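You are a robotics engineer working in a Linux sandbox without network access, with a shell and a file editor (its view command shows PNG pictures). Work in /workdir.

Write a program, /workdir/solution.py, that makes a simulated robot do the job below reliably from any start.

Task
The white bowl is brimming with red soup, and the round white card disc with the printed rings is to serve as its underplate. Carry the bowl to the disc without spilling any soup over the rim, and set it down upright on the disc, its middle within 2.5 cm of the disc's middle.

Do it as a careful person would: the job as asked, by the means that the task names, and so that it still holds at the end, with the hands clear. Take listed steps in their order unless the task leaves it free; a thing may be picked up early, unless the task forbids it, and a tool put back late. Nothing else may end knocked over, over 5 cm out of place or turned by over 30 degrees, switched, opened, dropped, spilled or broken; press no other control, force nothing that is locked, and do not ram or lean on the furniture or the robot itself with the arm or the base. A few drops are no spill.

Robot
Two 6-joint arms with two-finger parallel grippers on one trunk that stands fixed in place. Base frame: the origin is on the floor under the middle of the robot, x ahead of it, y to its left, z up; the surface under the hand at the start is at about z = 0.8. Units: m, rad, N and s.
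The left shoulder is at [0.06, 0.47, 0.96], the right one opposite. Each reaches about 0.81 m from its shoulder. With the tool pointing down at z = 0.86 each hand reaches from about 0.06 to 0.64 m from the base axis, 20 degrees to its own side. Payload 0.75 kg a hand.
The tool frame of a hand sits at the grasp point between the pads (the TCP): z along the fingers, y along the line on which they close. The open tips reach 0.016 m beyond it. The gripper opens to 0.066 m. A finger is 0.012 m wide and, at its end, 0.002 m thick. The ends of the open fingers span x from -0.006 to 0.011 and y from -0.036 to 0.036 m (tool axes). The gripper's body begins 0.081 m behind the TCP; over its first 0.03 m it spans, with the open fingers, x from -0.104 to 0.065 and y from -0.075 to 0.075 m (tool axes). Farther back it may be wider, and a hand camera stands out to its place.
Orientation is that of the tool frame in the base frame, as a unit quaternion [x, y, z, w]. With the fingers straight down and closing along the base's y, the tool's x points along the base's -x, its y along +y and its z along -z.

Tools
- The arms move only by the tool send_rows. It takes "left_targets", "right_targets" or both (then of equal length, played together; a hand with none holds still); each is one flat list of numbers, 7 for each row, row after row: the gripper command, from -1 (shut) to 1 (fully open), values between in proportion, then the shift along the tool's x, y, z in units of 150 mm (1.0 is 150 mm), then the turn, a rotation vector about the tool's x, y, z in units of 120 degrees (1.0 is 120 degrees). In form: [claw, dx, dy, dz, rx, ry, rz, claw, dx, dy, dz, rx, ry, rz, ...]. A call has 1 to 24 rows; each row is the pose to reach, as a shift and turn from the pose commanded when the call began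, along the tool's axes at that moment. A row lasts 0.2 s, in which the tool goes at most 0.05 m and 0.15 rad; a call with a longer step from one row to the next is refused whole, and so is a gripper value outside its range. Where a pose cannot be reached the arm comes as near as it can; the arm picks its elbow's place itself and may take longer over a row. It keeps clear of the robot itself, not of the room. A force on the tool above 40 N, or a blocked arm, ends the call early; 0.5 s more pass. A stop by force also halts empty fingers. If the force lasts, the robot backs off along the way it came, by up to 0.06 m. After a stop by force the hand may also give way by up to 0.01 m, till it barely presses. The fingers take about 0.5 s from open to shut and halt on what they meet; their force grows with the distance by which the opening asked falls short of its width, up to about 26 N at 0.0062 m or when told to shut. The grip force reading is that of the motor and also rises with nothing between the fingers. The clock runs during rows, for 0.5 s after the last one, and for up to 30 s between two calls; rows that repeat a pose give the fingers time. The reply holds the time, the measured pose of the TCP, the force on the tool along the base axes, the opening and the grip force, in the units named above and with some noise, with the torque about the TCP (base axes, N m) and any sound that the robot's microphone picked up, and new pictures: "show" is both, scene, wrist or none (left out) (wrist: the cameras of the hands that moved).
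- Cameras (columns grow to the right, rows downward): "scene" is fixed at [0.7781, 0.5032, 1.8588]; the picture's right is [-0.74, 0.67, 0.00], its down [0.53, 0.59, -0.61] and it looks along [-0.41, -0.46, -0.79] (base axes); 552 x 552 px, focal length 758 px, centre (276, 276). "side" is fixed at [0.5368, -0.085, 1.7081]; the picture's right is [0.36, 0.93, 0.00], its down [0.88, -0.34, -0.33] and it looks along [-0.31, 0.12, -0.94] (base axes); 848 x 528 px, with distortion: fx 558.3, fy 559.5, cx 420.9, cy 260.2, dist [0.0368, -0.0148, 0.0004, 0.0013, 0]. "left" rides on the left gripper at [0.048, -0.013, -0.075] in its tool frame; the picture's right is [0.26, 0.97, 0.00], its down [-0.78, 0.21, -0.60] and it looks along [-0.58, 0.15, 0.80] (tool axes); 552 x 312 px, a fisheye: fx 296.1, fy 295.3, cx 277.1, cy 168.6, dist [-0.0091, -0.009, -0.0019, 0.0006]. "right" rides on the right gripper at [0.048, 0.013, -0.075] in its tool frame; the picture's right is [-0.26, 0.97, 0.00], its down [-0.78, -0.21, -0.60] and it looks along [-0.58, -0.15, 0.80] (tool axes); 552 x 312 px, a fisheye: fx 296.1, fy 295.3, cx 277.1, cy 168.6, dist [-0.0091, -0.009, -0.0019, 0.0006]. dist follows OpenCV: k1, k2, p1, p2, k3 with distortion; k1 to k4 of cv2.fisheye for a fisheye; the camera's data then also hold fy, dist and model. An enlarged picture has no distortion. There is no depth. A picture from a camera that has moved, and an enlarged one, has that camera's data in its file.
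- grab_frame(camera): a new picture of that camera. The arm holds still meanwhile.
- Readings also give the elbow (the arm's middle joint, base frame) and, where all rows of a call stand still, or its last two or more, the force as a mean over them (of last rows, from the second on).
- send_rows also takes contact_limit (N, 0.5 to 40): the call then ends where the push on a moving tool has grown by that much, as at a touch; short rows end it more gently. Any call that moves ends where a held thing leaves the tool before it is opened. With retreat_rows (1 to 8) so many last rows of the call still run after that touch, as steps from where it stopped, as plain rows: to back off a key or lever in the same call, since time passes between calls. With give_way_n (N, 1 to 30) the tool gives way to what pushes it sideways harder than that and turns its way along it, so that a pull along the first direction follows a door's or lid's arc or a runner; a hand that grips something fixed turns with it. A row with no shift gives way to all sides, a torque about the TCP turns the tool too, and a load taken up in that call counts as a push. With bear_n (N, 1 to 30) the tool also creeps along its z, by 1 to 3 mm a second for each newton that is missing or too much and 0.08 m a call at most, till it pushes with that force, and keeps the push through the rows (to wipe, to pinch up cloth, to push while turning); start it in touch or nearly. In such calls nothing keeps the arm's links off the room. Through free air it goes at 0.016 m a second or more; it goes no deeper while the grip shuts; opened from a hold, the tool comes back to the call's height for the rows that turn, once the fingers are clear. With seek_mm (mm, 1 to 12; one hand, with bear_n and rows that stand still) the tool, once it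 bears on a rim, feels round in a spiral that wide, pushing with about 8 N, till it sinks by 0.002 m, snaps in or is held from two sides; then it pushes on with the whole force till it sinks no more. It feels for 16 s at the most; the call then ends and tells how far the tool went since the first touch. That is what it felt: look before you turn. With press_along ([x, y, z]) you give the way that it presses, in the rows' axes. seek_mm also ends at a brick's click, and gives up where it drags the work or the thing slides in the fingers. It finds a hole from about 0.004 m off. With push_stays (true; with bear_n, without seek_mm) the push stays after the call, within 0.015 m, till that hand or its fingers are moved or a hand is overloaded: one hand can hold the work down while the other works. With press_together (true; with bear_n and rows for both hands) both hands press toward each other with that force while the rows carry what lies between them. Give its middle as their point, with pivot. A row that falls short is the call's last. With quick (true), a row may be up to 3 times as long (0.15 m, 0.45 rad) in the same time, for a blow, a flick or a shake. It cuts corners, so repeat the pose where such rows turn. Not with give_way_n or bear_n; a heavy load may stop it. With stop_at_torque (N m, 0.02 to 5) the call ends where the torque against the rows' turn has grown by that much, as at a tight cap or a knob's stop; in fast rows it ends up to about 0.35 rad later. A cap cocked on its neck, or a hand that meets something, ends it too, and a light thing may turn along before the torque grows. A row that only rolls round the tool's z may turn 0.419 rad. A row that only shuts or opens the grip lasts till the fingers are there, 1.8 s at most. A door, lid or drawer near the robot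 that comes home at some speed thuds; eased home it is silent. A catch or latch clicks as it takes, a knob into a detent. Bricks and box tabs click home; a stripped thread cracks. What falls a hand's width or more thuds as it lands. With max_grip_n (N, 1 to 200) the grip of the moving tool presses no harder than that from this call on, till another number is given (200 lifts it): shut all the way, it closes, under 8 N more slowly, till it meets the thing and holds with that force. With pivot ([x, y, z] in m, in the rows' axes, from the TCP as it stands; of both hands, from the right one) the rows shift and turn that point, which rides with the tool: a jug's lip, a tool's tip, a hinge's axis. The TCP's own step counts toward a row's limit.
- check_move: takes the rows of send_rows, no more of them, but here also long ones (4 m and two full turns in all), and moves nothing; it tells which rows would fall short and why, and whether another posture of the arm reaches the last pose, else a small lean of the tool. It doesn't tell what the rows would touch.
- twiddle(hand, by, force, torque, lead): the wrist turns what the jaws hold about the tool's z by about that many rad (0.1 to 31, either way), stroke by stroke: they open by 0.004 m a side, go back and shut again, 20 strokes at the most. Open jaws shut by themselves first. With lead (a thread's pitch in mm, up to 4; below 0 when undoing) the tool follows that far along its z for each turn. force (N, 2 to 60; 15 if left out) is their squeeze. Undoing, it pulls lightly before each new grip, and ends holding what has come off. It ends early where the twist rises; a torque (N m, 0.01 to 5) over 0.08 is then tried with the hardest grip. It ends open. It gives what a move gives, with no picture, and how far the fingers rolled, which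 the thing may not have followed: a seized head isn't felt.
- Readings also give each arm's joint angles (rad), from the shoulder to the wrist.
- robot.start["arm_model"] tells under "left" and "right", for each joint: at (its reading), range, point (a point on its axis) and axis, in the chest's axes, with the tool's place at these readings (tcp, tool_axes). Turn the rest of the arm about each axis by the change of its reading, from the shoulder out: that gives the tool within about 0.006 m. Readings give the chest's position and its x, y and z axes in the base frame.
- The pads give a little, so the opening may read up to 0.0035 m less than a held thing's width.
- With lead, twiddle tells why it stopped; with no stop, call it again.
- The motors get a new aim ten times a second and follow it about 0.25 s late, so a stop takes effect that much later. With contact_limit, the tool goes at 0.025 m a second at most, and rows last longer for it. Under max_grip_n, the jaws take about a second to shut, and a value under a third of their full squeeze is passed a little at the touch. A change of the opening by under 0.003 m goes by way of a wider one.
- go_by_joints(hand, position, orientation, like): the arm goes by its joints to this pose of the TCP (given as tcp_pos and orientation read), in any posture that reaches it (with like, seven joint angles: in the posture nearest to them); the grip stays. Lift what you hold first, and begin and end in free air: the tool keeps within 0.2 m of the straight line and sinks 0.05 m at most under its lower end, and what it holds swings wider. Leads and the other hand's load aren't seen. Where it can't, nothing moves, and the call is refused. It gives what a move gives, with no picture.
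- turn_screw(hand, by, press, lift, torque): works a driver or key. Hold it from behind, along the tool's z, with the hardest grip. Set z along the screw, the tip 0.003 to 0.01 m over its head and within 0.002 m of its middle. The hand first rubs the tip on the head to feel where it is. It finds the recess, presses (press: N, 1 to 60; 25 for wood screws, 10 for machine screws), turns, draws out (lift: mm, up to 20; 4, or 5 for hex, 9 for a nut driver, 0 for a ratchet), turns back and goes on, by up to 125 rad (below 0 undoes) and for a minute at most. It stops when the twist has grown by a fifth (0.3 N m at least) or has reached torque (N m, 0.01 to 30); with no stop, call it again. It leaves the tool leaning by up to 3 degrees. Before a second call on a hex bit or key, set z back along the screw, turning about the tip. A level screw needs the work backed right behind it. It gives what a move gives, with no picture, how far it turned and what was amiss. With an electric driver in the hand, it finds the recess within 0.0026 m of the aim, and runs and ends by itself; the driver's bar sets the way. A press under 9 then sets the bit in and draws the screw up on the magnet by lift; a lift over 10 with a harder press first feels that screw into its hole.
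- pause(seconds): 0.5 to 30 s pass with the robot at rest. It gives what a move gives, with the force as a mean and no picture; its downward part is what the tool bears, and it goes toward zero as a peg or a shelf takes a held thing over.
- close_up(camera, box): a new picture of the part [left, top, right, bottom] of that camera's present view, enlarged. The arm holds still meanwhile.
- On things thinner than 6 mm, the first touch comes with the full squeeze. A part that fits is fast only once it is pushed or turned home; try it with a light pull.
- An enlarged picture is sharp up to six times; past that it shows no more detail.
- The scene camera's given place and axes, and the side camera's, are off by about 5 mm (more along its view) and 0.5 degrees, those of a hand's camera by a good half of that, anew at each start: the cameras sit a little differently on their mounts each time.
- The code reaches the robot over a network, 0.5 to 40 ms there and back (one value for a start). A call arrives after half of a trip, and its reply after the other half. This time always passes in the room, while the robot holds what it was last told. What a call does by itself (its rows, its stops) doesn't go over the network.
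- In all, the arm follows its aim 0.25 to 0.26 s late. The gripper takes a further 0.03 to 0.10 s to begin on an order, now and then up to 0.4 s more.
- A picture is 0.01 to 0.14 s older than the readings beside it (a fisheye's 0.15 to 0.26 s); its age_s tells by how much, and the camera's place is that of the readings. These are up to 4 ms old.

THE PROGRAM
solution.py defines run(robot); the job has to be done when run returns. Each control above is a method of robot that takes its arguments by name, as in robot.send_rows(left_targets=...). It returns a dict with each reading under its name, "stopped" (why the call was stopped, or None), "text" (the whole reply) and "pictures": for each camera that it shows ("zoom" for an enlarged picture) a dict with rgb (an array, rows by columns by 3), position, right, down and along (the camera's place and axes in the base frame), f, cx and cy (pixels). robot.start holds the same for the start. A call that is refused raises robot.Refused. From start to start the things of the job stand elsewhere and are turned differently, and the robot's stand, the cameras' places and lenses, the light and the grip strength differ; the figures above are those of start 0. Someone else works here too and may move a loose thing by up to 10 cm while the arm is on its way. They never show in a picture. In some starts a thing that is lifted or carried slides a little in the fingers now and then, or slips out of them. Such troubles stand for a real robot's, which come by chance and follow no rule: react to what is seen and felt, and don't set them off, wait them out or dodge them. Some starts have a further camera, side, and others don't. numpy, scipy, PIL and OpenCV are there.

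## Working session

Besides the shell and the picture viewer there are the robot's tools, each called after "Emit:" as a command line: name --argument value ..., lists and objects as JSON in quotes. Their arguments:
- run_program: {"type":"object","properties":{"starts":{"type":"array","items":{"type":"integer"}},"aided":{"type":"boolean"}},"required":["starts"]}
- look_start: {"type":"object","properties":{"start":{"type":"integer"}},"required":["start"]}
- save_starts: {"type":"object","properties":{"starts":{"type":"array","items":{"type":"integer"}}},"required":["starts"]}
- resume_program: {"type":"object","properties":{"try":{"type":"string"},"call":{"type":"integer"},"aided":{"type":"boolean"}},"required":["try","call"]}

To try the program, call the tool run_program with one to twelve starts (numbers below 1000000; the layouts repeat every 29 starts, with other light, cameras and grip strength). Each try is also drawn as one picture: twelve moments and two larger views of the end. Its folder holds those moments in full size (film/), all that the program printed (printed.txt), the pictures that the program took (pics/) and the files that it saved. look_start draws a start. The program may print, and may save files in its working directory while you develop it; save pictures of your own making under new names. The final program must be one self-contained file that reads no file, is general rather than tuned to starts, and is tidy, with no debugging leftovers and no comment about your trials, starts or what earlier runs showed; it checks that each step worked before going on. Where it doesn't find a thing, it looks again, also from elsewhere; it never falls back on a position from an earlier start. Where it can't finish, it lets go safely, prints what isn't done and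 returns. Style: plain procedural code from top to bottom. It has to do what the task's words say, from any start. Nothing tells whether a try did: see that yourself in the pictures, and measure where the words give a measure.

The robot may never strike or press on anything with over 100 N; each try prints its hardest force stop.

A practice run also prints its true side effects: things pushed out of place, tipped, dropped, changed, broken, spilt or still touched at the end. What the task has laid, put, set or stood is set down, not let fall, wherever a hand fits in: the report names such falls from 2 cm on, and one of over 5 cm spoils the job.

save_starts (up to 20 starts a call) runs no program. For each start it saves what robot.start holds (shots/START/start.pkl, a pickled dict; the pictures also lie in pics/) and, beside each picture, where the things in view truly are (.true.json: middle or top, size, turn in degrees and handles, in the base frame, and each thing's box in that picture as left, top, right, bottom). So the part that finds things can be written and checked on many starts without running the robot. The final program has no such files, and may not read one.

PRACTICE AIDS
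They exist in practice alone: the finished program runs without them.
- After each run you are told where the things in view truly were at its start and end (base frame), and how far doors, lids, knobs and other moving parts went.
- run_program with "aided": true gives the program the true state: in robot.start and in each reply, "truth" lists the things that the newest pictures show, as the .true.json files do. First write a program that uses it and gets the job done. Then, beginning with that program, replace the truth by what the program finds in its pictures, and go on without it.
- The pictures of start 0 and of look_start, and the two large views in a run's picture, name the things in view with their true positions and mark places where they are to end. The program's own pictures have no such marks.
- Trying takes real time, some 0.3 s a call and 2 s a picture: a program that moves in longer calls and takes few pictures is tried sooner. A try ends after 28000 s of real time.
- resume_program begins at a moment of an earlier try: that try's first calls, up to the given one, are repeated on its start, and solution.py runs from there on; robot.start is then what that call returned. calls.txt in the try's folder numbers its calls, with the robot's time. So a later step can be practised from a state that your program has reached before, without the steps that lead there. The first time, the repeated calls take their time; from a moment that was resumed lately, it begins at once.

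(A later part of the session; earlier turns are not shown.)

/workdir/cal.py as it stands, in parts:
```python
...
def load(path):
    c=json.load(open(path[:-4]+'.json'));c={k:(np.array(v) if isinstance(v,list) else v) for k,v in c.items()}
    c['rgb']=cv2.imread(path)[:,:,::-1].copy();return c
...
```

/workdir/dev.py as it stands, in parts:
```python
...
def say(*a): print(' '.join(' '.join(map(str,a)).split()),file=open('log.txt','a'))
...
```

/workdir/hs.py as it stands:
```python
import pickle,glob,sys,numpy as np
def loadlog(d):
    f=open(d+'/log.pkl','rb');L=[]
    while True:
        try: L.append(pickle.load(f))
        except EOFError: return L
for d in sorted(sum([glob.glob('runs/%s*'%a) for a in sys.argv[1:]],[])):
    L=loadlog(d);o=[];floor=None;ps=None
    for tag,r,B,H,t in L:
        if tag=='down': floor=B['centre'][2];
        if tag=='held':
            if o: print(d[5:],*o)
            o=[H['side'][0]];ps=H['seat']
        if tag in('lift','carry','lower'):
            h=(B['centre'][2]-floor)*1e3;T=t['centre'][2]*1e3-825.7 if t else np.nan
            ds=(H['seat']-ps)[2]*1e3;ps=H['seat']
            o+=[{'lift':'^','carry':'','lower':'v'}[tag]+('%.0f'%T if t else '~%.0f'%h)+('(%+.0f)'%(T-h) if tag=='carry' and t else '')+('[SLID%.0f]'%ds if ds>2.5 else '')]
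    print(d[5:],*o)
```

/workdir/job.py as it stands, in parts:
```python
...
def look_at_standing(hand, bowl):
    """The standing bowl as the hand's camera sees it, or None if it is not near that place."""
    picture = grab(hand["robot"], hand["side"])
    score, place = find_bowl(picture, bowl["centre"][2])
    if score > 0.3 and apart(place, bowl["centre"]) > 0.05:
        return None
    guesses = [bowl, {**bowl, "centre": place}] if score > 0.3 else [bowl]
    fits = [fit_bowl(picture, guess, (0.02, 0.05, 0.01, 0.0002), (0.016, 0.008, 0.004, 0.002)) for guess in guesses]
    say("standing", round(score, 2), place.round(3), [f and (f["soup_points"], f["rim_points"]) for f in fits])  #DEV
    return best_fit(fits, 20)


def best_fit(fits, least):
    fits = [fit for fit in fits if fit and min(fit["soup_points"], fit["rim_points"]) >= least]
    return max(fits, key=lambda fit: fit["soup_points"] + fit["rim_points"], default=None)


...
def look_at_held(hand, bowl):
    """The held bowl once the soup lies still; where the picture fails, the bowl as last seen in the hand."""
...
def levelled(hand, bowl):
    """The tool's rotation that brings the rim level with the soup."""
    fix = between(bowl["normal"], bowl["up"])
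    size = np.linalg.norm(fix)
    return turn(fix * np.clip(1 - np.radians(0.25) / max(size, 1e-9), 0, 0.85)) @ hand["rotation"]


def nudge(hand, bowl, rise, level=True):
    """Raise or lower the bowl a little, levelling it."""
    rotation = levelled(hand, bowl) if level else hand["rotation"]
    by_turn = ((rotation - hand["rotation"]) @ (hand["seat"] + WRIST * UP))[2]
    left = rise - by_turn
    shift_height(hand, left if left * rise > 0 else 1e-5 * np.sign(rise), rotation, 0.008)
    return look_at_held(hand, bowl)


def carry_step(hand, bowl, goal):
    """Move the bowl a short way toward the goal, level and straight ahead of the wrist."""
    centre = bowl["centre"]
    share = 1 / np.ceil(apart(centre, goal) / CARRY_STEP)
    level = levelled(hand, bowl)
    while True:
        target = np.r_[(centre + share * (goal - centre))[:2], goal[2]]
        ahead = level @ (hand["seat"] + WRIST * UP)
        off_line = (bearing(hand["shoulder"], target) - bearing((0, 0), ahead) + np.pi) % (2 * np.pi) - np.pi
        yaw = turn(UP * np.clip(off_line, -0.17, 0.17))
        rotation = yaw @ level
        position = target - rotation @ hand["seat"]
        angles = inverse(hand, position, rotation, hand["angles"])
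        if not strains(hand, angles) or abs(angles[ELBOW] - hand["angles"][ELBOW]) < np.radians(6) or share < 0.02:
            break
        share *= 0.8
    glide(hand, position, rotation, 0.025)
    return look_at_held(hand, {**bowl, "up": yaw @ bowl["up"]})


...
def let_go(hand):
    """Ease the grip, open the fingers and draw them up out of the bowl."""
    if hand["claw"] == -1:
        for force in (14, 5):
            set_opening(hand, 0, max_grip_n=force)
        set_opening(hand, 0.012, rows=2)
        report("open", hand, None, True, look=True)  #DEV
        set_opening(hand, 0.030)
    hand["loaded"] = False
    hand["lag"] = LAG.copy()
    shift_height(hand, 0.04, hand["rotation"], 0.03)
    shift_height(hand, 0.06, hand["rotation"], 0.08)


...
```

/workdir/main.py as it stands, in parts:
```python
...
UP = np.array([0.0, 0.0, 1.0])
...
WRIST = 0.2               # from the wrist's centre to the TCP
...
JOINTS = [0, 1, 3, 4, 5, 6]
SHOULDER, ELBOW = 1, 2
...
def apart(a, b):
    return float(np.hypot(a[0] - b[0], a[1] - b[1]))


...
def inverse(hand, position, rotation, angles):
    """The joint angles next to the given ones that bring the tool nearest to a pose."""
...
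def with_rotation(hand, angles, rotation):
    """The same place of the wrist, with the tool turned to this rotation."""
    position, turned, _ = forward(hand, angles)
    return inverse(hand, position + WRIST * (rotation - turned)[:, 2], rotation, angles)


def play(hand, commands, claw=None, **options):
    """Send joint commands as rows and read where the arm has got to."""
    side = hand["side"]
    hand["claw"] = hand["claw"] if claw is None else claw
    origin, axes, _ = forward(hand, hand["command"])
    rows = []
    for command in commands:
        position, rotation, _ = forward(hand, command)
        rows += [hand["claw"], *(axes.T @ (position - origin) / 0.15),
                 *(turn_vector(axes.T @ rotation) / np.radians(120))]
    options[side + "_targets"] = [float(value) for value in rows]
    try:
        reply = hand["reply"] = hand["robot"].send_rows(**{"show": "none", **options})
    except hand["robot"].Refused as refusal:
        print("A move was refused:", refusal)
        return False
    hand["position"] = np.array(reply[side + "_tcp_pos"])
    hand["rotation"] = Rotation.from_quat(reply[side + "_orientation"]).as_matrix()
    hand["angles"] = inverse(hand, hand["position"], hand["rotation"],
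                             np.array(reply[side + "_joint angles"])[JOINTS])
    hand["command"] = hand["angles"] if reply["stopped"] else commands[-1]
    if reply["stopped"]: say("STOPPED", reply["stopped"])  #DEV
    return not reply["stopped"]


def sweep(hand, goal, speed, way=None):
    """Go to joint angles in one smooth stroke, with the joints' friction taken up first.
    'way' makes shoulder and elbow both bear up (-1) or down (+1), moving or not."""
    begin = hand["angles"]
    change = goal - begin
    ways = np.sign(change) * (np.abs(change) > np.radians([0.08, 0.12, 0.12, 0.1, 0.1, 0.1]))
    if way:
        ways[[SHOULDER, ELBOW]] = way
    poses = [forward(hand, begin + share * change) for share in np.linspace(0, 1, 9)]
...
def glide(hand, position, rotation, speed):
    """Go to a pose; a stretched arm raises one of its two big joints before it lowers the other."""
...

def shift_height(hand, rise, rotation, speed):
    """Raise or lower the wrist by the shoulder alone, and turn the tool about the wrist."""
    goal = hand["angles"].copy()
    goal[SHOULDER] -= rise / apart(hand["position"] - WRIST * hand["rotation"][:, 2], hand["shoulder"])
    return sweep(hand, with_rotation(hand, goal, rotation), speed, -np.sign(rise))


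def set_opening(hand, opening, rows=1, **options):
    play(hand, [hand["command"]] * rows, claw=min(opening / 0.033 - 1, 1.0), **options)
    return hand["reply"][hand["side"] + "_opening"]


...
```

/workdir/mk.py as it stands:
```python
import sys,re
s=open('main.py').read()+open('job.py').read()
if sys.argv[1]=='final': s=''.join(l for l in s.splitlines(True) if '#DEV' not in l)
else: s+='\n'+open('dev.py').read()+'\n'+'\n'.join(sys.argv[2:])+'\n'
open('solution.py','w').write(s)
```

```bash
cd /workdir; head -5 runs/028_start40/printed.txt; head -30 runs/028_start40/log.txt | cut -c1-170; head -30 runs/028_start40/calls.txt; python3 sm.py 028 | cut -c1-260; python3 hs.py 028
```

```text
EMU [-0.094 -0.016  0.   ] [-0.073 -0.025  0.   ] 0 noside True
A move was refused: row 1 steps farther than a row can; nothing moved
A move was refused: row 1 steps farther than a row can; nothing moved
A move was refused: row 1 steps farther than a row can; nothing moved
A move was refused: row 1 steps farther than a row can; nothing moved
look scene b0.20 [ 266 -305] d0.89 [385 70] sh [0 0] ee [-103 -14] er [-80 -24]
look scene b0.19 [ 266 -305] d0.92 [385 70] sh [0 0] ee [-103 -14] er [-80 -24]
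look left b0.87 [ 270 -296] d0.81 [377 72] sh [0 0] ee [-99 -5] er [-88 -22]
SURVEY [ 0.27 -0.296 0.851] [0.381 0.071 0.802] miss 383.7
h100 r t20 z943.9 el149 lag [-0.2 0.2 0.1] F12 op65.9/0 | [ 369 -291 826] 0 -9.0
look scene b0.20 [ 361 -289] d0.88 [458 95] sh [0 0] ee [-8 2] er [-7 1]
look scene b0.19 [ 361 -289] d0.92 [458 95] sh [0 0] ee [-8 2] er [-7 1]
look left b0.86 [ 365 -282] d0.84 [449 97] sh [0 0] ee [-4 9] er [-16 3]
SURVEY [ 0.365 -0.282 0.851] [0.454 0.096 0.802] miss 388.2
look scene b0.20 [ 361 -289] d0.88 [458 95] sh [0 0] ee [-8 2] er [-7 1]
look scene b0.20 [ 361 -289] d0.92 [458 95] sh [0 0] ee [-8 2] er [-7 1]
look left b0.86 [ 365 -282] d0.85 [450 97] sh [0 0] ee [-4 9] er [-15 3]
SURVEY [ 0.365 -0.282 0.851] [0.454 0.096 0.802] miss 388.2
look scene b0.20 [ 361 -289] d0.88 [458 95] sh [0 0] ee [-8 2] er [-7 1]
look scene b0.19 [ 361 -289] d0.92 [458 95] sh [0 0] ee [-8 2] er [-7 1]
look left b0.84 [ 365 -282] d0.84 [450 97] sh [0 0] ee [-4 9] er [-15 3]
SURVEY [ 0.365 -0.282 0.851] [0.454 0.096 0.802] miss 387.9
look scene b0.20 [ 361 -289] d0.88 [458 95] sh [0 0] ee [-8 2] er [-7 1]
look scene b0.20 [ 361 -289] d0.92 [458 95] sh [0 0] ee [-8 2] er [-7 1]
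look left b0.85 [ 365 -281] d0.84 [449 97] sh [0 0] ee [-4 10] er [-16 3]
SURVEY [ 0.365 -0.281 0.851] [0.454 0.096 0.802] miss 387.9
look scene b0.20 [ 361 -289] d0.88 [458 95] sh [0 0] ee [-8 2] er [-7 1]
look scene b0.20 [ 361 -289] d0.92 [458 95] sh [0 0] ee [-8 2] er [-7 1]
look left b0.84 [ 365 -282] d0.85 [450 97] sh [0 0] ee [-4 9] er [-15 3]
SURVEY [ 0.365 -0.282 0.851] [0.454 0.096 0.802] miss 387.9
look scene b0.20 [ 361 -289] d0.88 [458 95] sh [0 0] ee [-8 2] er [-7 1]
look scene b0.19 [ 361 -289] d0.92 [458 95] sh [0 0] ee [-8 2] er [-7 1]
look left b0.86 [ 365 -282] d0.86 [450 97] sh [0 0] ee [-4 9] er [-15 3]
SURVEY [ 0.365 -0.282 0.851] [0.454 0.096 0.802] miss 388.1
look scene b0.20 [ 361 -289] d0.88 [458 95] sh [0 0] ee [-8 2] er [-7 1]
1 4.5 s send_rows
2 7.1 s send_rows
3 7.1 s grab_frame
4 11.4 s send_rows
5 11.4 s grab_frame
6 11.6 s grab_frame
7 16.0 s send_rows
8 16.7 s send_rows
9 20.4 s send_rows
10 20.4 s grab_frame
11 24.1 s send_rows
12 26.2 s send_rows
13 26.2 s grab_frame
14 30.5 s send_rows
15 30.5 s grab_frame
16 30.8 s grab_frame
17 35.1 s send_rows
18 35.8 s send_rows
19 35.9 s grab_frame
20 40.2 s send_rows
21 40.2 s grab_frame
22 40.5 s grab_frame
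23 44.9 s send_rows
24 45.6 s send_rows
25 45.6 s grab_frame
26 50.0 s send_rows
27 50.0 s grab_frame
28 50.2 s grab_frame
29 54.6 s send_rows
30 55.3 s send_rows
028_start40 downs0 miss 383.7,388.2,388.2,387.9,387.9,387.9,388.1,388.0,388.1 !! er than a row can; nothing moved
A move was refused: row 1 steps farther than a row can; nothing moved
A move was refused: row 1 steps farther than a row can; nothing moved
A move was refused: row 1 steps farther than a row can; nothing moved
Not done: the bowl stands 38.8 cm from the disc's middle.
028_start41 t1/3 l0/1 h1/0 [l op3.7/21 cx2.7 el95] t-1/1 l0/1 h0/0 [l op4.0/21 cx4.0 el89] esttilt1.1 Fmax20 elmin76 nmin35/38 tilt2 z1..11 downs4 GRIP GAVE*1 plan*3 miss 285.9,228.4,107.2,2.6 !! EMU [ 0.026 -0.083  0.   ] [-0.063  0.039  0.   ] 1 noside False
The bowl stands on the disc, about 3 mm from its middle.
028_start42 t2/5 l0/0 h1/1 [l op4.1/24 cx0.6 el92] esttilt1.5 Fmax24 elmin81 nmin41/35 tilt2 z5..9 downs2 plan*2 miss 169.4,104.3,4.0 !! EMU [ 0.016 -0.093  0.   ] [-0.075  0.     0.   ] 1 noside True
The bowl stands on the disc, about 4 mm from its middle.
028_start43 t0/1 l0/1 h0/0 [r op3.5/33 cx3.5 el93] t1/0 l0/2 h0/1 [l op3.7/33 cx-0.2 el77] esttilt1.1 Fmax25 elmin68 nmin29/20 tilt2 z1..10 downs2 refits*4 plan*2 miss 256.1,181.6,131.7,2.8 !! EMU [ 0.015 -0.062  0.   ] [-0.015  0.04   0.   ] 0 noside False
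The bowl stands on the disc, about 3 mm from its middle.
028_start44 t5/4 l2/2 h0/1 [r op3.7/33 cx7.0 el116] t1/1 l1/1 h0/1 [l op3.5/34 cx0.6 el91] esttilt1.1 Fmax22 elmin86 nmin30/25 tilt2 z3..12 downs4 plan*3 miss 164.1,221.7,145.6,3.0 !! EMU [0.013 0.059 0.   ] [-0.035 -0.02   0.   ] 1 noside True
The bowl stands on the disc, about 3 mm from its middle.
028_start45 t-5/4 l0/2 h0/2 [l op3.9/32 cx4.3 el62] esttilt2.4 Fmax34 elmin53 nmin16/40 tilt2 z3..9 downs4 STOPPED*1 refits*1 plan*2 miss 105.9,82.6,3.4 !! EMU [ 0.008 -0.028  0.   ] [-0.014  0.043  0.   ] 1 noside True
The bowl stands on the disc, about 3 mm from its middle.
028_start46 t-1/0 l1/1 h-3/1 [r op3.5/25 cx2.0 el83] t0/1 l1/1 h0/1 [l op3.8/25 cx2.5 el73] esttilt1.0 Fmax30 elmin32 nmin31/21 tilt1 z1..10 downs2 refits*2 GRIP GAVE*1 plan*3 miss 162.9,93.1,164.9,6.6 !! EMU [-0.036 -0.063  0.   ] [-0.042 -0.07   0.   ] 1 nos
The bowl stands on the disc, about 7 mm from its middle.
028_start47 t1/1 l3/4 h1/1 [l op5.2/28 cx-0.2 el98] t2/1 l2/1 h0/1 [l op3.6/28 cx-1.3 el94] esttilt1.0 Fmax19 elmin81 nmin36/39 tilt2 z4..13 downs3 GRIP GAVE*1 plan*2 miss 281.6,225.8,146.8,4.5 !! EMU [-0.065 -0.065  0.   ] [-0.009 -0.053  0.   ] 0 noside Fals
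The bowl stands on the disc, about 5 mm from its middle.
028_start40
028_start41 l ^0 ^0 ^1 ^4 ^5 ^9 9(+1) 8(-0) 7(+1) 1(+0)[SLID7] v0 v0
028_start41 l ^0 ^0 ^1 ^2 ^4 ^8 9(+1) 8(+1) 11(+0) v4 v3 v1 v1 v1
028_start42 l ^1 ^2 ^3 ^5 ^6 ^10 8(+1) 5(-0) 9(-1) 9(-0) 8(-1) v4 v1 v1 v1
028_start43 r ^0 ^0 ^1 ^3 ^7 7(-1) 6(+0) v0 v0 v0
028_start43 l ^0 ^3 ^5 1(-2) ^3 10(-0) 9(-0) 9(-1) v3 v1 v1 v1
028_start44 r ^0 ^1 ^3 ^6 ^10 3(+1)[SLID4] ^7 6(+1) 9(+2) 7(+1) v6 v2 v0 v0 v0
028_start44 l ^0 ^0 ^1 ^2 ^6 ^11 9(+1) 9(+1) 11(+2) 12(+1) v8 v4 v2 v1 v1Traceback (most recent call last):
  File "/workdir/hs.py", line 10, in <module>
    if tag=='down': floor=B['centre'][2];
                          ~^^^^^^^^^^
TypeError: 'NoneType' object is not subscriptable
```

View /workdir/runs/028_start40/film.png

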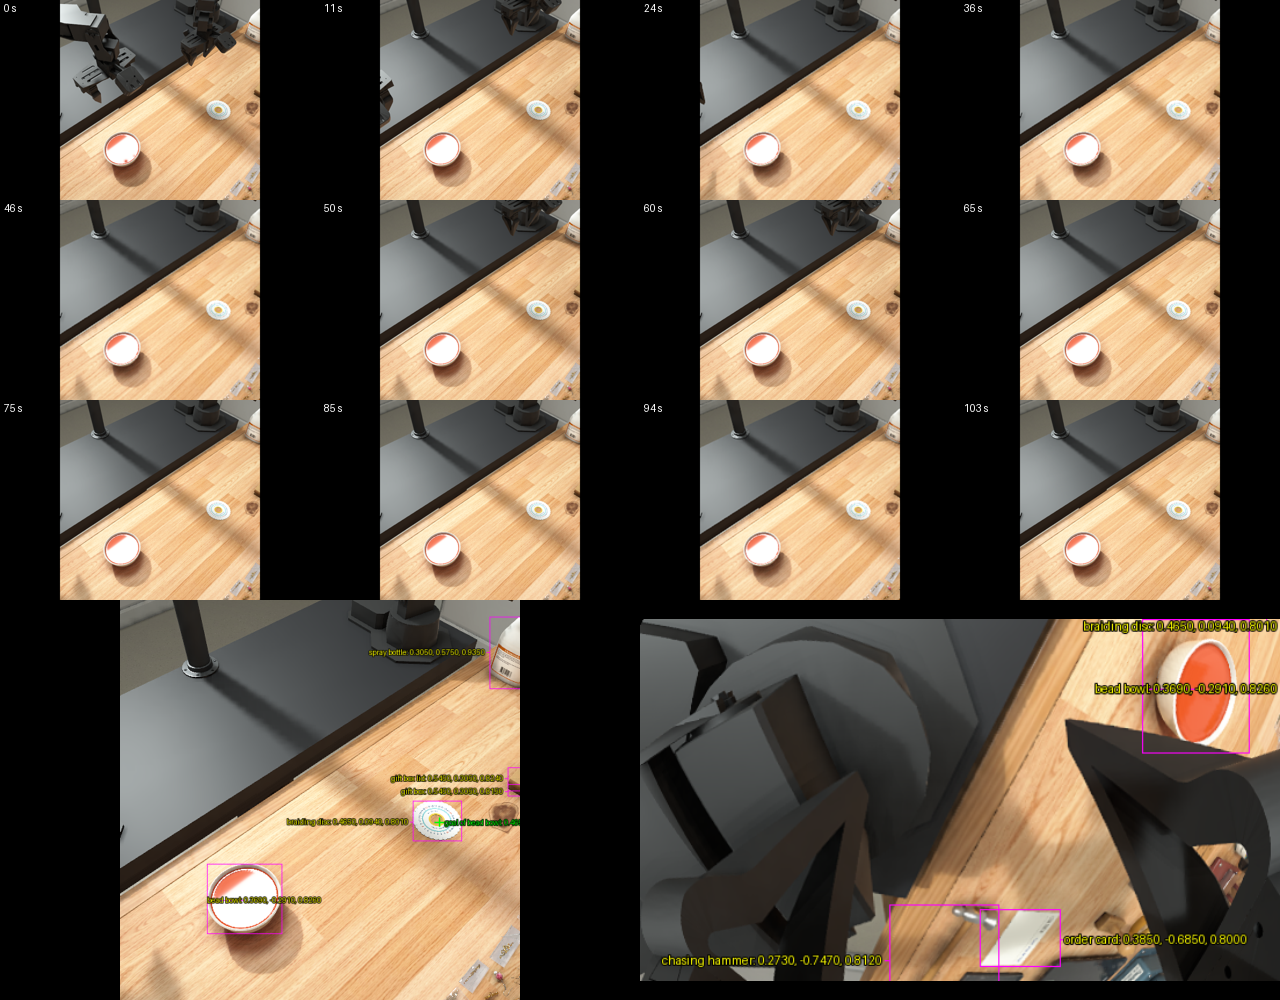

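```bash
cd /workdir && cat > solution.py <<'E'
def run(robot):
    print(robot.start['text'])
    r=robot.send_rows(right_targets=[1,0,0,0,0,0,0]*3,show='none')
    print(r['text'])
E
python3 - <<'E'
import pickle,numpy as np,glob,re
s=pickle.load(open('/workdir/shots/0/start.pkl','rb'))
print(np.degrees(s['arm_model']['right']['range']).round())
# fixed-camera bowl error against score, relative to that camera's first error
rows=[]
for f in glob.glob('/workdir/runs/02[1237]*/log.txt'):
    first={}
    for l in open(f):
        m=re.match(r'look (\w+) b(\S+) .* ee \[\s*(-?\d+)\s+(-?\d+)\s*\]',l)
        if m:
            e=np.array([int(m[3]),int(m[4])]);first.setdefault(m[1],e)
            rows.append((float(m[2]),np.linalg.norm(e-first[m[1]])))
R=np.array(rows)
for lo,hi in((0,.1),(.1,.15),(.15,.2),(.2,.25),(.25,.35),(.35,.5),(.5,1)):
    x=R[(R[:,0]>=lo)&(R[:,0]<hi),1]
    print(lo,hi,len(x),np.sort(x).round()[[0,len(x)//2,int(len(x)*.9),-1]] if len(x) else '')
E
```

```text
[[-175.  175.]
 [-104.   70.]
 [   0.    0.]
 [   2.  178.]
 [-175.  175.]
 [-105.  126.]
 [-175.  175.]]
0 0.1 0 
0.1 0.15 3 [470. 478. 481. 481.]
0.15 0.2 19 [  0. 424. 554. 572.]
0.2 0.25 7 [  1.   3. 570. 570.]
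0.25 0.35 34 [  0.   2.   5. 575.]
0.35 0.5 86 [0. 1. 3. 4.]
0.5 1 487 [0. 2. 4. 8.]
```

Emit:
resume_program --try "028_start40" --call 12

```text
start 40: the program ran to its end; ended at 27 s after 1 calls; force stops 0; side effects: none; picture: runs/029_start40/film.png
truly, at the start (base frame, m): bead bowl middle [0.369, -0.291, 0.826], turned -9.0 degrees; braiding disc middle [0.465, 0.094, 0.801], turned -115.0 degrees; gift box lid middle [0.545, 0.305, 0.824], turned -86.0 degrees; gift box middle [0.545, 0.305, 0.815], turned -86.0 degrees; dip dish middle [0.655, 0.25, 0.815], turned -90.0 degrees; crimp tube packet middle [0.703, -0.018, 0.804], turned -90.0 degrees; tweezers middle [0.712, 0.107, 0.803], turned -90.0 degrees; steel bench block middle [0.545, -0.52, 0.81], turned -85.0 degrees; tweezer leg middle [0.723, 0.109, 0.803], turned to -0.0 degrees (shut 0.0, open 8.0); head pin bag middle [0.731, 0.055, 0.803], turned -90.0 degrees; crimp bead packet middle [0.695, -0.096, 0.802], turned -90.0 degrees; drop earring middle [0.72, -0.071, 0.806], turned -90.0 degrees
truly, at the end (base frame, m): bead bowl middle [0.369, -0.291, 0.826], turned -9.0 degrees; braiding disc middle [0.465, 0.094, 0.801], turned -115.0 degrees; spray bottle middle [0.305, 0.575, 0.935], turned 180.0 degrees; sponge middle [0.415, 0.575, 0.816]; chasing hammer middle [0.273, -0.747, 0.812], turned 88.0 degrees; gift box lid middle [0.545, 0.305, 0.824], turned -86.0 degrees; measuring jug middle [0.335, 0.72, 0.872], turned 110.0 degrees; gift box middle [0.545, 0.305, 0.815], turned -86.0 degrees; resin pendant middle [0.613, 0.423, 0.803], turned -30.0 degrees; order card middle [0.385, -0.685, 0.8], turned -87.0 degrees
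truly, parts that move: tweezer leg turns from 0 (shut) to 8 (open) degrees: -0 at the start, -0 to -0 on the way, -0 at the end
clock: 26.2
left_tcp_pos: [0.3313, 0.4213, 1.0997]
left_orientation: [0.001, 1.0, -0.008, 0.003]
left_contact_force: [8.4, -1.3, 2.4]
left_ft_torque: [0.01, 0.21, 0.01]
left_opening: 0.0658
left_finger_force: 0.1
left_joint angles: [0.166, -0.274, 0.0, 1.73, 0.014, 1.679, 0.164]
left_elbow: [0.0377, 0.472, 1.2652]
right_tcp_pos: [0.1077, -0.428, 0.9918]
right_orientation: [0.428, 0.89, 0.144, 0.061]
right_contact_force: [4.9, 3.3, 7.4]
right_ft_torque: [0.3, -0.14, 0.1]
right_opening: 0.0659
right_finger_force: 0.1
right_joint angles: [0.71, -1.36, 0.0, 2.588, 0.005, 1.599, 1.606]
right_elbow: [-0.153, -0.6526, 1.0819]
right hand out of reach, approached as far as the arm can: row 8 (row 8: the arm would meet the robot's body; short by 0.02 m and 0.017 rad)
right joints allow a turn about the tool's z of: [2.443, -0.175]
chest position: [-0.0, 0.0, 0.96]
chest axes: [[1.0, 0.0, 0.0], [0.0, 1.0, 0.0], [0.0, 0.0, 1.0]]
clock: 27.3
left_tcp_pos: [0.3312, 0.4213, 1.0998]
left_orientation: [0.001, 1.0, -0.008, 0.003]
left_contact_force: [8.4, -1.2, 2.4]
left_mean force: [8.26, -1.84, 3.28]
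left_ft_torque: [0.04, 0.23, 0.03]
left_opening: 0.0658
left_finger_force: 0.0
left_joint angles: [0.166, -0.274, 0.0, 1.73, 0.014, 1.679, 0.164]
left_elbow: [0.0377, 0.472, 1.2652]
right_tcp_pos: [0.1077, -0.4287, 0.9915]
right_orientation: [0.428, 0.89, 0.144, 0.062]
right_contact_force: [4.0, 3.9, 6.3]
right_mean force: [4.49, 3.58, 7.06]
right_ft_torque: [0.28, -0.18, 0.06]
right_opening: 0.0659
right_finger_force: 0.1
right_joint angles: [0.714, -1.361, 0.0, 2.59, 0.002, 1.6, 1.607]
right_elbow: [-0.1492, -0.6535, 1.0808]
right joints allow a turn about the tool's z of: [2.443, -0.175]
chest position: [-0.0, 0.0, 0.96]
chest axes: [[1.0, 0.0, 0.0], [0.0, 1.0, 0.0], [0.0, 0.0, 1.0]]
```

```bash
cd /workdir && sed -i "s/if tag=='down': floor/if tag=='down' and B: floor/" hs.py an1.py && python3 hs.py 028_start45 028_start46 028_start47; grep -v '^look' runs/028_start45/log.txt | cut -c1-178 | head -36; echo; grep -v '^look\|^standing' runs/028_start43/log.txt | cut -c1-178 | grep -A7 '^held l'
```

```text
028_start45 l ^1 ^2 ^3 ^5 ^12 9(+1) 9(+2) 3(+1) ^7 v4 v2 v2 v1
028_start46 r ^0 ^0 ^1 ^3 ^4 ^8 9(+0) 6(-0) 8(+0) 10(+1) v3 v0 v0 v0
028_start46 l ^0 ^1 ^2 ^3 ^2 ^5 7(-0) 6(-1) 5(-1) 10(-0) 6(-0) 6(-1) 1(-1)[SLID7] ^1 ^1 ^14 v6 v2 v1 v1
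028_start47 l ^0 ^0 ^1 ^3 ^5 ^8 4(+2)[SLID7] ^9 8(+3) v5 v1 v0 v0
028_start47 l ^0 ^1 ^2 ^6 8(+2) 12(+2) 12(+3) 13(+3) v10 v6 v3 v1 v2 v2
SURVEY [ 0.501 -0.043 0.851] [0.532 0.058 0.802] miss 105.9
standing 0.72 [ 0.496 -0.014 0.851] [(57, 50), (57, 50)]
h100 r t13 z941.2 el77 lag [ 0.6 -0.1 -0.1] F8 op65.8/0 | n 57 50 tilt [ 0.4 -0.8] c [ 27.1 65.5 100.6] [ 3.8 13.1] at [486 -13 863] | [487 -23 826] 2 -26.0
standing 0.68 [ 0.478 -0.009 0.863] [(57, 63), (57, 63)]
h45 r t16 z897.7 el77 lag [ 0.6 0. -0.4] F11 op65.8/0 | n 57 63 tilt [ 0.6 -1.3] c [ 5.3 52.8 55.7] [-0.3 13.9] at [482 -10 861] | [487 -23 826] 2 -26.0
standing 0.2 [ 0.475 -0.01 0.861] [(38, 22)]
down r t20 z847.1 el66 lag [ 0.6 -0.8 0.2] F24 op32.0/0 | n 38 22 tilt [ 0.4 -1.7] c [ 1.8 56.7 -3.4] [0.1 5.2] at [480 -11 861] | [487 -23 826] 2 -26.0
standing 0.24 [ 0.476 -0.01 0.861] [(41, 19)]
down r t22 z845.2 el67 lag [-1.7 0.6 -0.7] F17 op32.0/0 | [487 -23 826] 2 -26.0
SURVEY [ 0.493 -0.015 0.851] [0.532 0.058 0.802] miss 82.6
standing 0.84 [ 0.483 -0.024 0.851] [(62, 49), (62, 49)]
h100 l t38 z936.2 el64 lag [ 0.1 0.2 -0.7] F22 op66.1/0 | n 62 49 tilt [1.1 0.6] c [ 11.3 -58.8 100.7] [ 0.8 -14.6] at [484 -25 855] | [487 -23 826] 2 -26.0
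standing 0.7 [ 0.482 -0.024 0.855] [(58, 60), (58, 59)]
h45 l t40 z894.4 el65 lag [ 0.5 0.7 -0.4] F9 op66.1/0 | n 58 60 tilt [1.6 0.5] c [ -2.6 -53.2 57.9] [ 1.2 -16.3] at [486 -24 855] | [487 -23 826] 2 -26.0
standing 0.25 [ 0.479 -0.025 0.855] [(49, 36)]
down l t44 z845.9 el45 lag [ 0.3 -0.1 -0.1] F32 op31.8/0 | n 49 36 tilt [1. 0.4] c [ 3.9 -55.5 -3.6] [-1.4 -6.8] at [485 -24 856] | [487 -23 826] 2 -26.0
standing 0.27 [ 0.479 -0.025 0.856] [(56, 51)]
down l t46 z849.6 el44 lag [ 0.1 0.1 -0.2] F31 op31.8/0 | n 56 51 tilt [1.3 0.2] c [ 2.5 -54.1 0.7] [ 0.4 -6.6] at [486 -24 855] | [487 -23 826] 2 -26.0
touch l t50 z849.3 el44 lag [-0.3 0.9 -0.5] F14 op5.8/4 | [487 -27 826] 2 -31.0
STOPPED stopped in row 18 (left hand): the held thing left the tool; the commanded pose is now the measured one
laid l t56 z843.7 el61 lag [-2.2 0.8 -0.3] F32 op4.2/5 | [489 -26 826] 2 -31.0
refits [(12, 43), (13, 43), (16, 42), (15, 42), (14, 40), (15, 42)]
held l t64 z843.8 el62 lag [-1.9 0.1 -0. ] F17 op3.9/32 | n 16 42 tilt [1.6 1.8] c [ 4.3 -55.3 4.1] [ 0.9 -15.2] at [486 -25 855] | [487 -25 827] 2 -31.0
lift l t68 z845.3 el62 lag [-2.6 -0.1 0.4] F10 op3.8/32 | n 39 42 tilt [1.2 0.4] c [ 5.1 -55.3 4. ] [ 1.5 -14.5] at [479 -24 856] | [479 -24 827] 1 -32.0
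lift l t71 z847.1 el62 lag [-2.8 0. 0.2] F13 op3.8/32 | n 45 40 tilt [0.3 0.1] c [ 4.9 -55.9 4.6] [ 1.6 -14. ] at [475 -24 856] | [475 -24 828] 2 -31.0
lift l t74 z848.2 el62 lag [-3. 0.1 0.2] F13 op3.8/32 | n 39 41 tilt [ 0.2 -0.5] c [ 5.2 -55.7 4.1] [ 1.5 -14.5] at [474 -24 857] | [473 -23 829] 2 -31.0
lift l t77 z850.6 el62 lag [-2.9 -0.2 0.2] F26 op3.8/32 | n 40 41 tilt [ 0.3 -0.4] c [ 4.7 -55.7 4.2] [ 1.3 -14.7] at [473 -24 860] | [473 -24 831] 2 -31.0
lift l t80 z856.4 el62 lag [-2.7 -0.2 0.3] F34 op3.8/32 | n 40 41 tilt [-0.3 -0.1] c [ 4.6 -55.7 4.6] [ 1.5 -14.5] at [472 -27 866] | [472 -27 838] 2 -31.0
plan [0.524 0.05 0.806] None
carry l t84 z853.8 el65 lag [-3.1 0.6 -0.2] F32 op3.8/32 | n 35 43 tilt [-0.4 0.1] c [ 4.7 -55.6 4.6] [ 1.3 -14.6] at [491 -1 863] | [491 -1 835] 2 -23.0
plan [0.54 0.008 0.806] None
carry l t88 z853.2 el60 lag [ 0.2 -1. 0.6] F29 op3.8/32 | n 46 40 tilt [-0.6 -0.6] c [ 5.1 -55.8 4.1] [ 1.3 -14.8] at [514 5 863] | [514 6 835] 2 -21.0
carry l t94 z848.2 el54 lag [-0.2 0.3 -0.3] F6 op3.8/32 | n 42 41 tilt [-0.1 -0.3] c [ 4.4 -55.9 3.9] [ 1.2 -15. ] at [534 10 858] | [533 10 829] 2 -20.0
lift l t97 z852.1 el54 lag [-3.2 -0.2 -0. ] F20 op3.8/32 | n 38 41 tilt [ 0.2 -0.1] c [ 4.7 -55.9 4.7] [ 1.2 -14.8] at [535 9 861] | [535 9 833] 2 -20.0
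lower l t100 z848.7 el54 lag [-0.1 0.2 -0.2] F15 op3.8/32 | n 40 41 tilt [ 0.2 -0.5] c [ 4.6 -55.5 4.5] [ 1.1 -15. ] at [535 9 858] | [535 10 830] 2 -20.0
lower l t103 z846.3 el54 lag [-0. 0.3 -0.5] F5 op3.8/32 | n 31 41 tilt [0.3 0.3] c [ 4.4 -55.6 4.3] [ 1.1 -14.6] at [536 9 856] | [535 9 828] 2 -20.0

held l t129 z843.0 el77 lag [-1.6 0.4 -0.3] F7 op3.7/33 | n 40 46 tilt [ 0.2 -0.3] c [ -0.2 -55. 4.4] [ 0.1 -15.6] at [466 0 857] | [461 -1 826] 0 11.0
lift l t132 z844.2 el77 lag [-2.1 -0.3 0.1] F6 op3.7/33 | n 39 45 tilt [ 0.1 -0.9] c [ -0.3 -54.9 5.3] [ 0.2 -16. ] at [466 0 857] | [460 0 826] 1 11.0
lift l t135 z847.1 el77 lag [-2.3 -0.1 -0.8] F4 op3.7/33 | n 38 46 tilt [ 0.1 -0.5] c [ -0.1 -55.4 5.7] [ 0.3 -16.4] at [467 -4 860] | [461 -4 829] 1 11.0
lift l t138 z848.6 el77 lag [-2.4 -0.1 -0.6] F8 op3.7/33 | n 38 46 tilt [ 0.2 -0.3] c [ 0.3 -55.7 5.5] [ 0.3 -16.5] at [467 -5 862] | [462 -6 831] 0 11.0
plan [0.578 0.074 0.806] None
carry l t142 z843.8 el76 lag [-0.1 -0.6 -0.2] F21 op3.7/33 | n 39 48 tilt [ 0.4 -0.1] c [ 0.3 -55.6 5.4] [ 0.1 -16.7] at [494 14 858] | [489 13 827] 0 20.0
lift l t145 z846.0 el76 lag [-2.8 -0.3 -0.4] F11 op3.7/33 | n 40 47 tilt [ 0. -0.5] c [ 0.1 -55.1 5.5] [ 0.1 -16.7] at [493 15 859] | [488 13 829] 0 20.0
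carry l t149 z852.0 el74 lag [ 0.2 -0.8 -0.1] F25 op3.7/33 | n 38 46 tilt [ 0.2 -0.2] c [ 0.4 -55.1 5.6] [ 0.1 -16.8] at [520 35 865] | [516 33 836] 0 23.0
```

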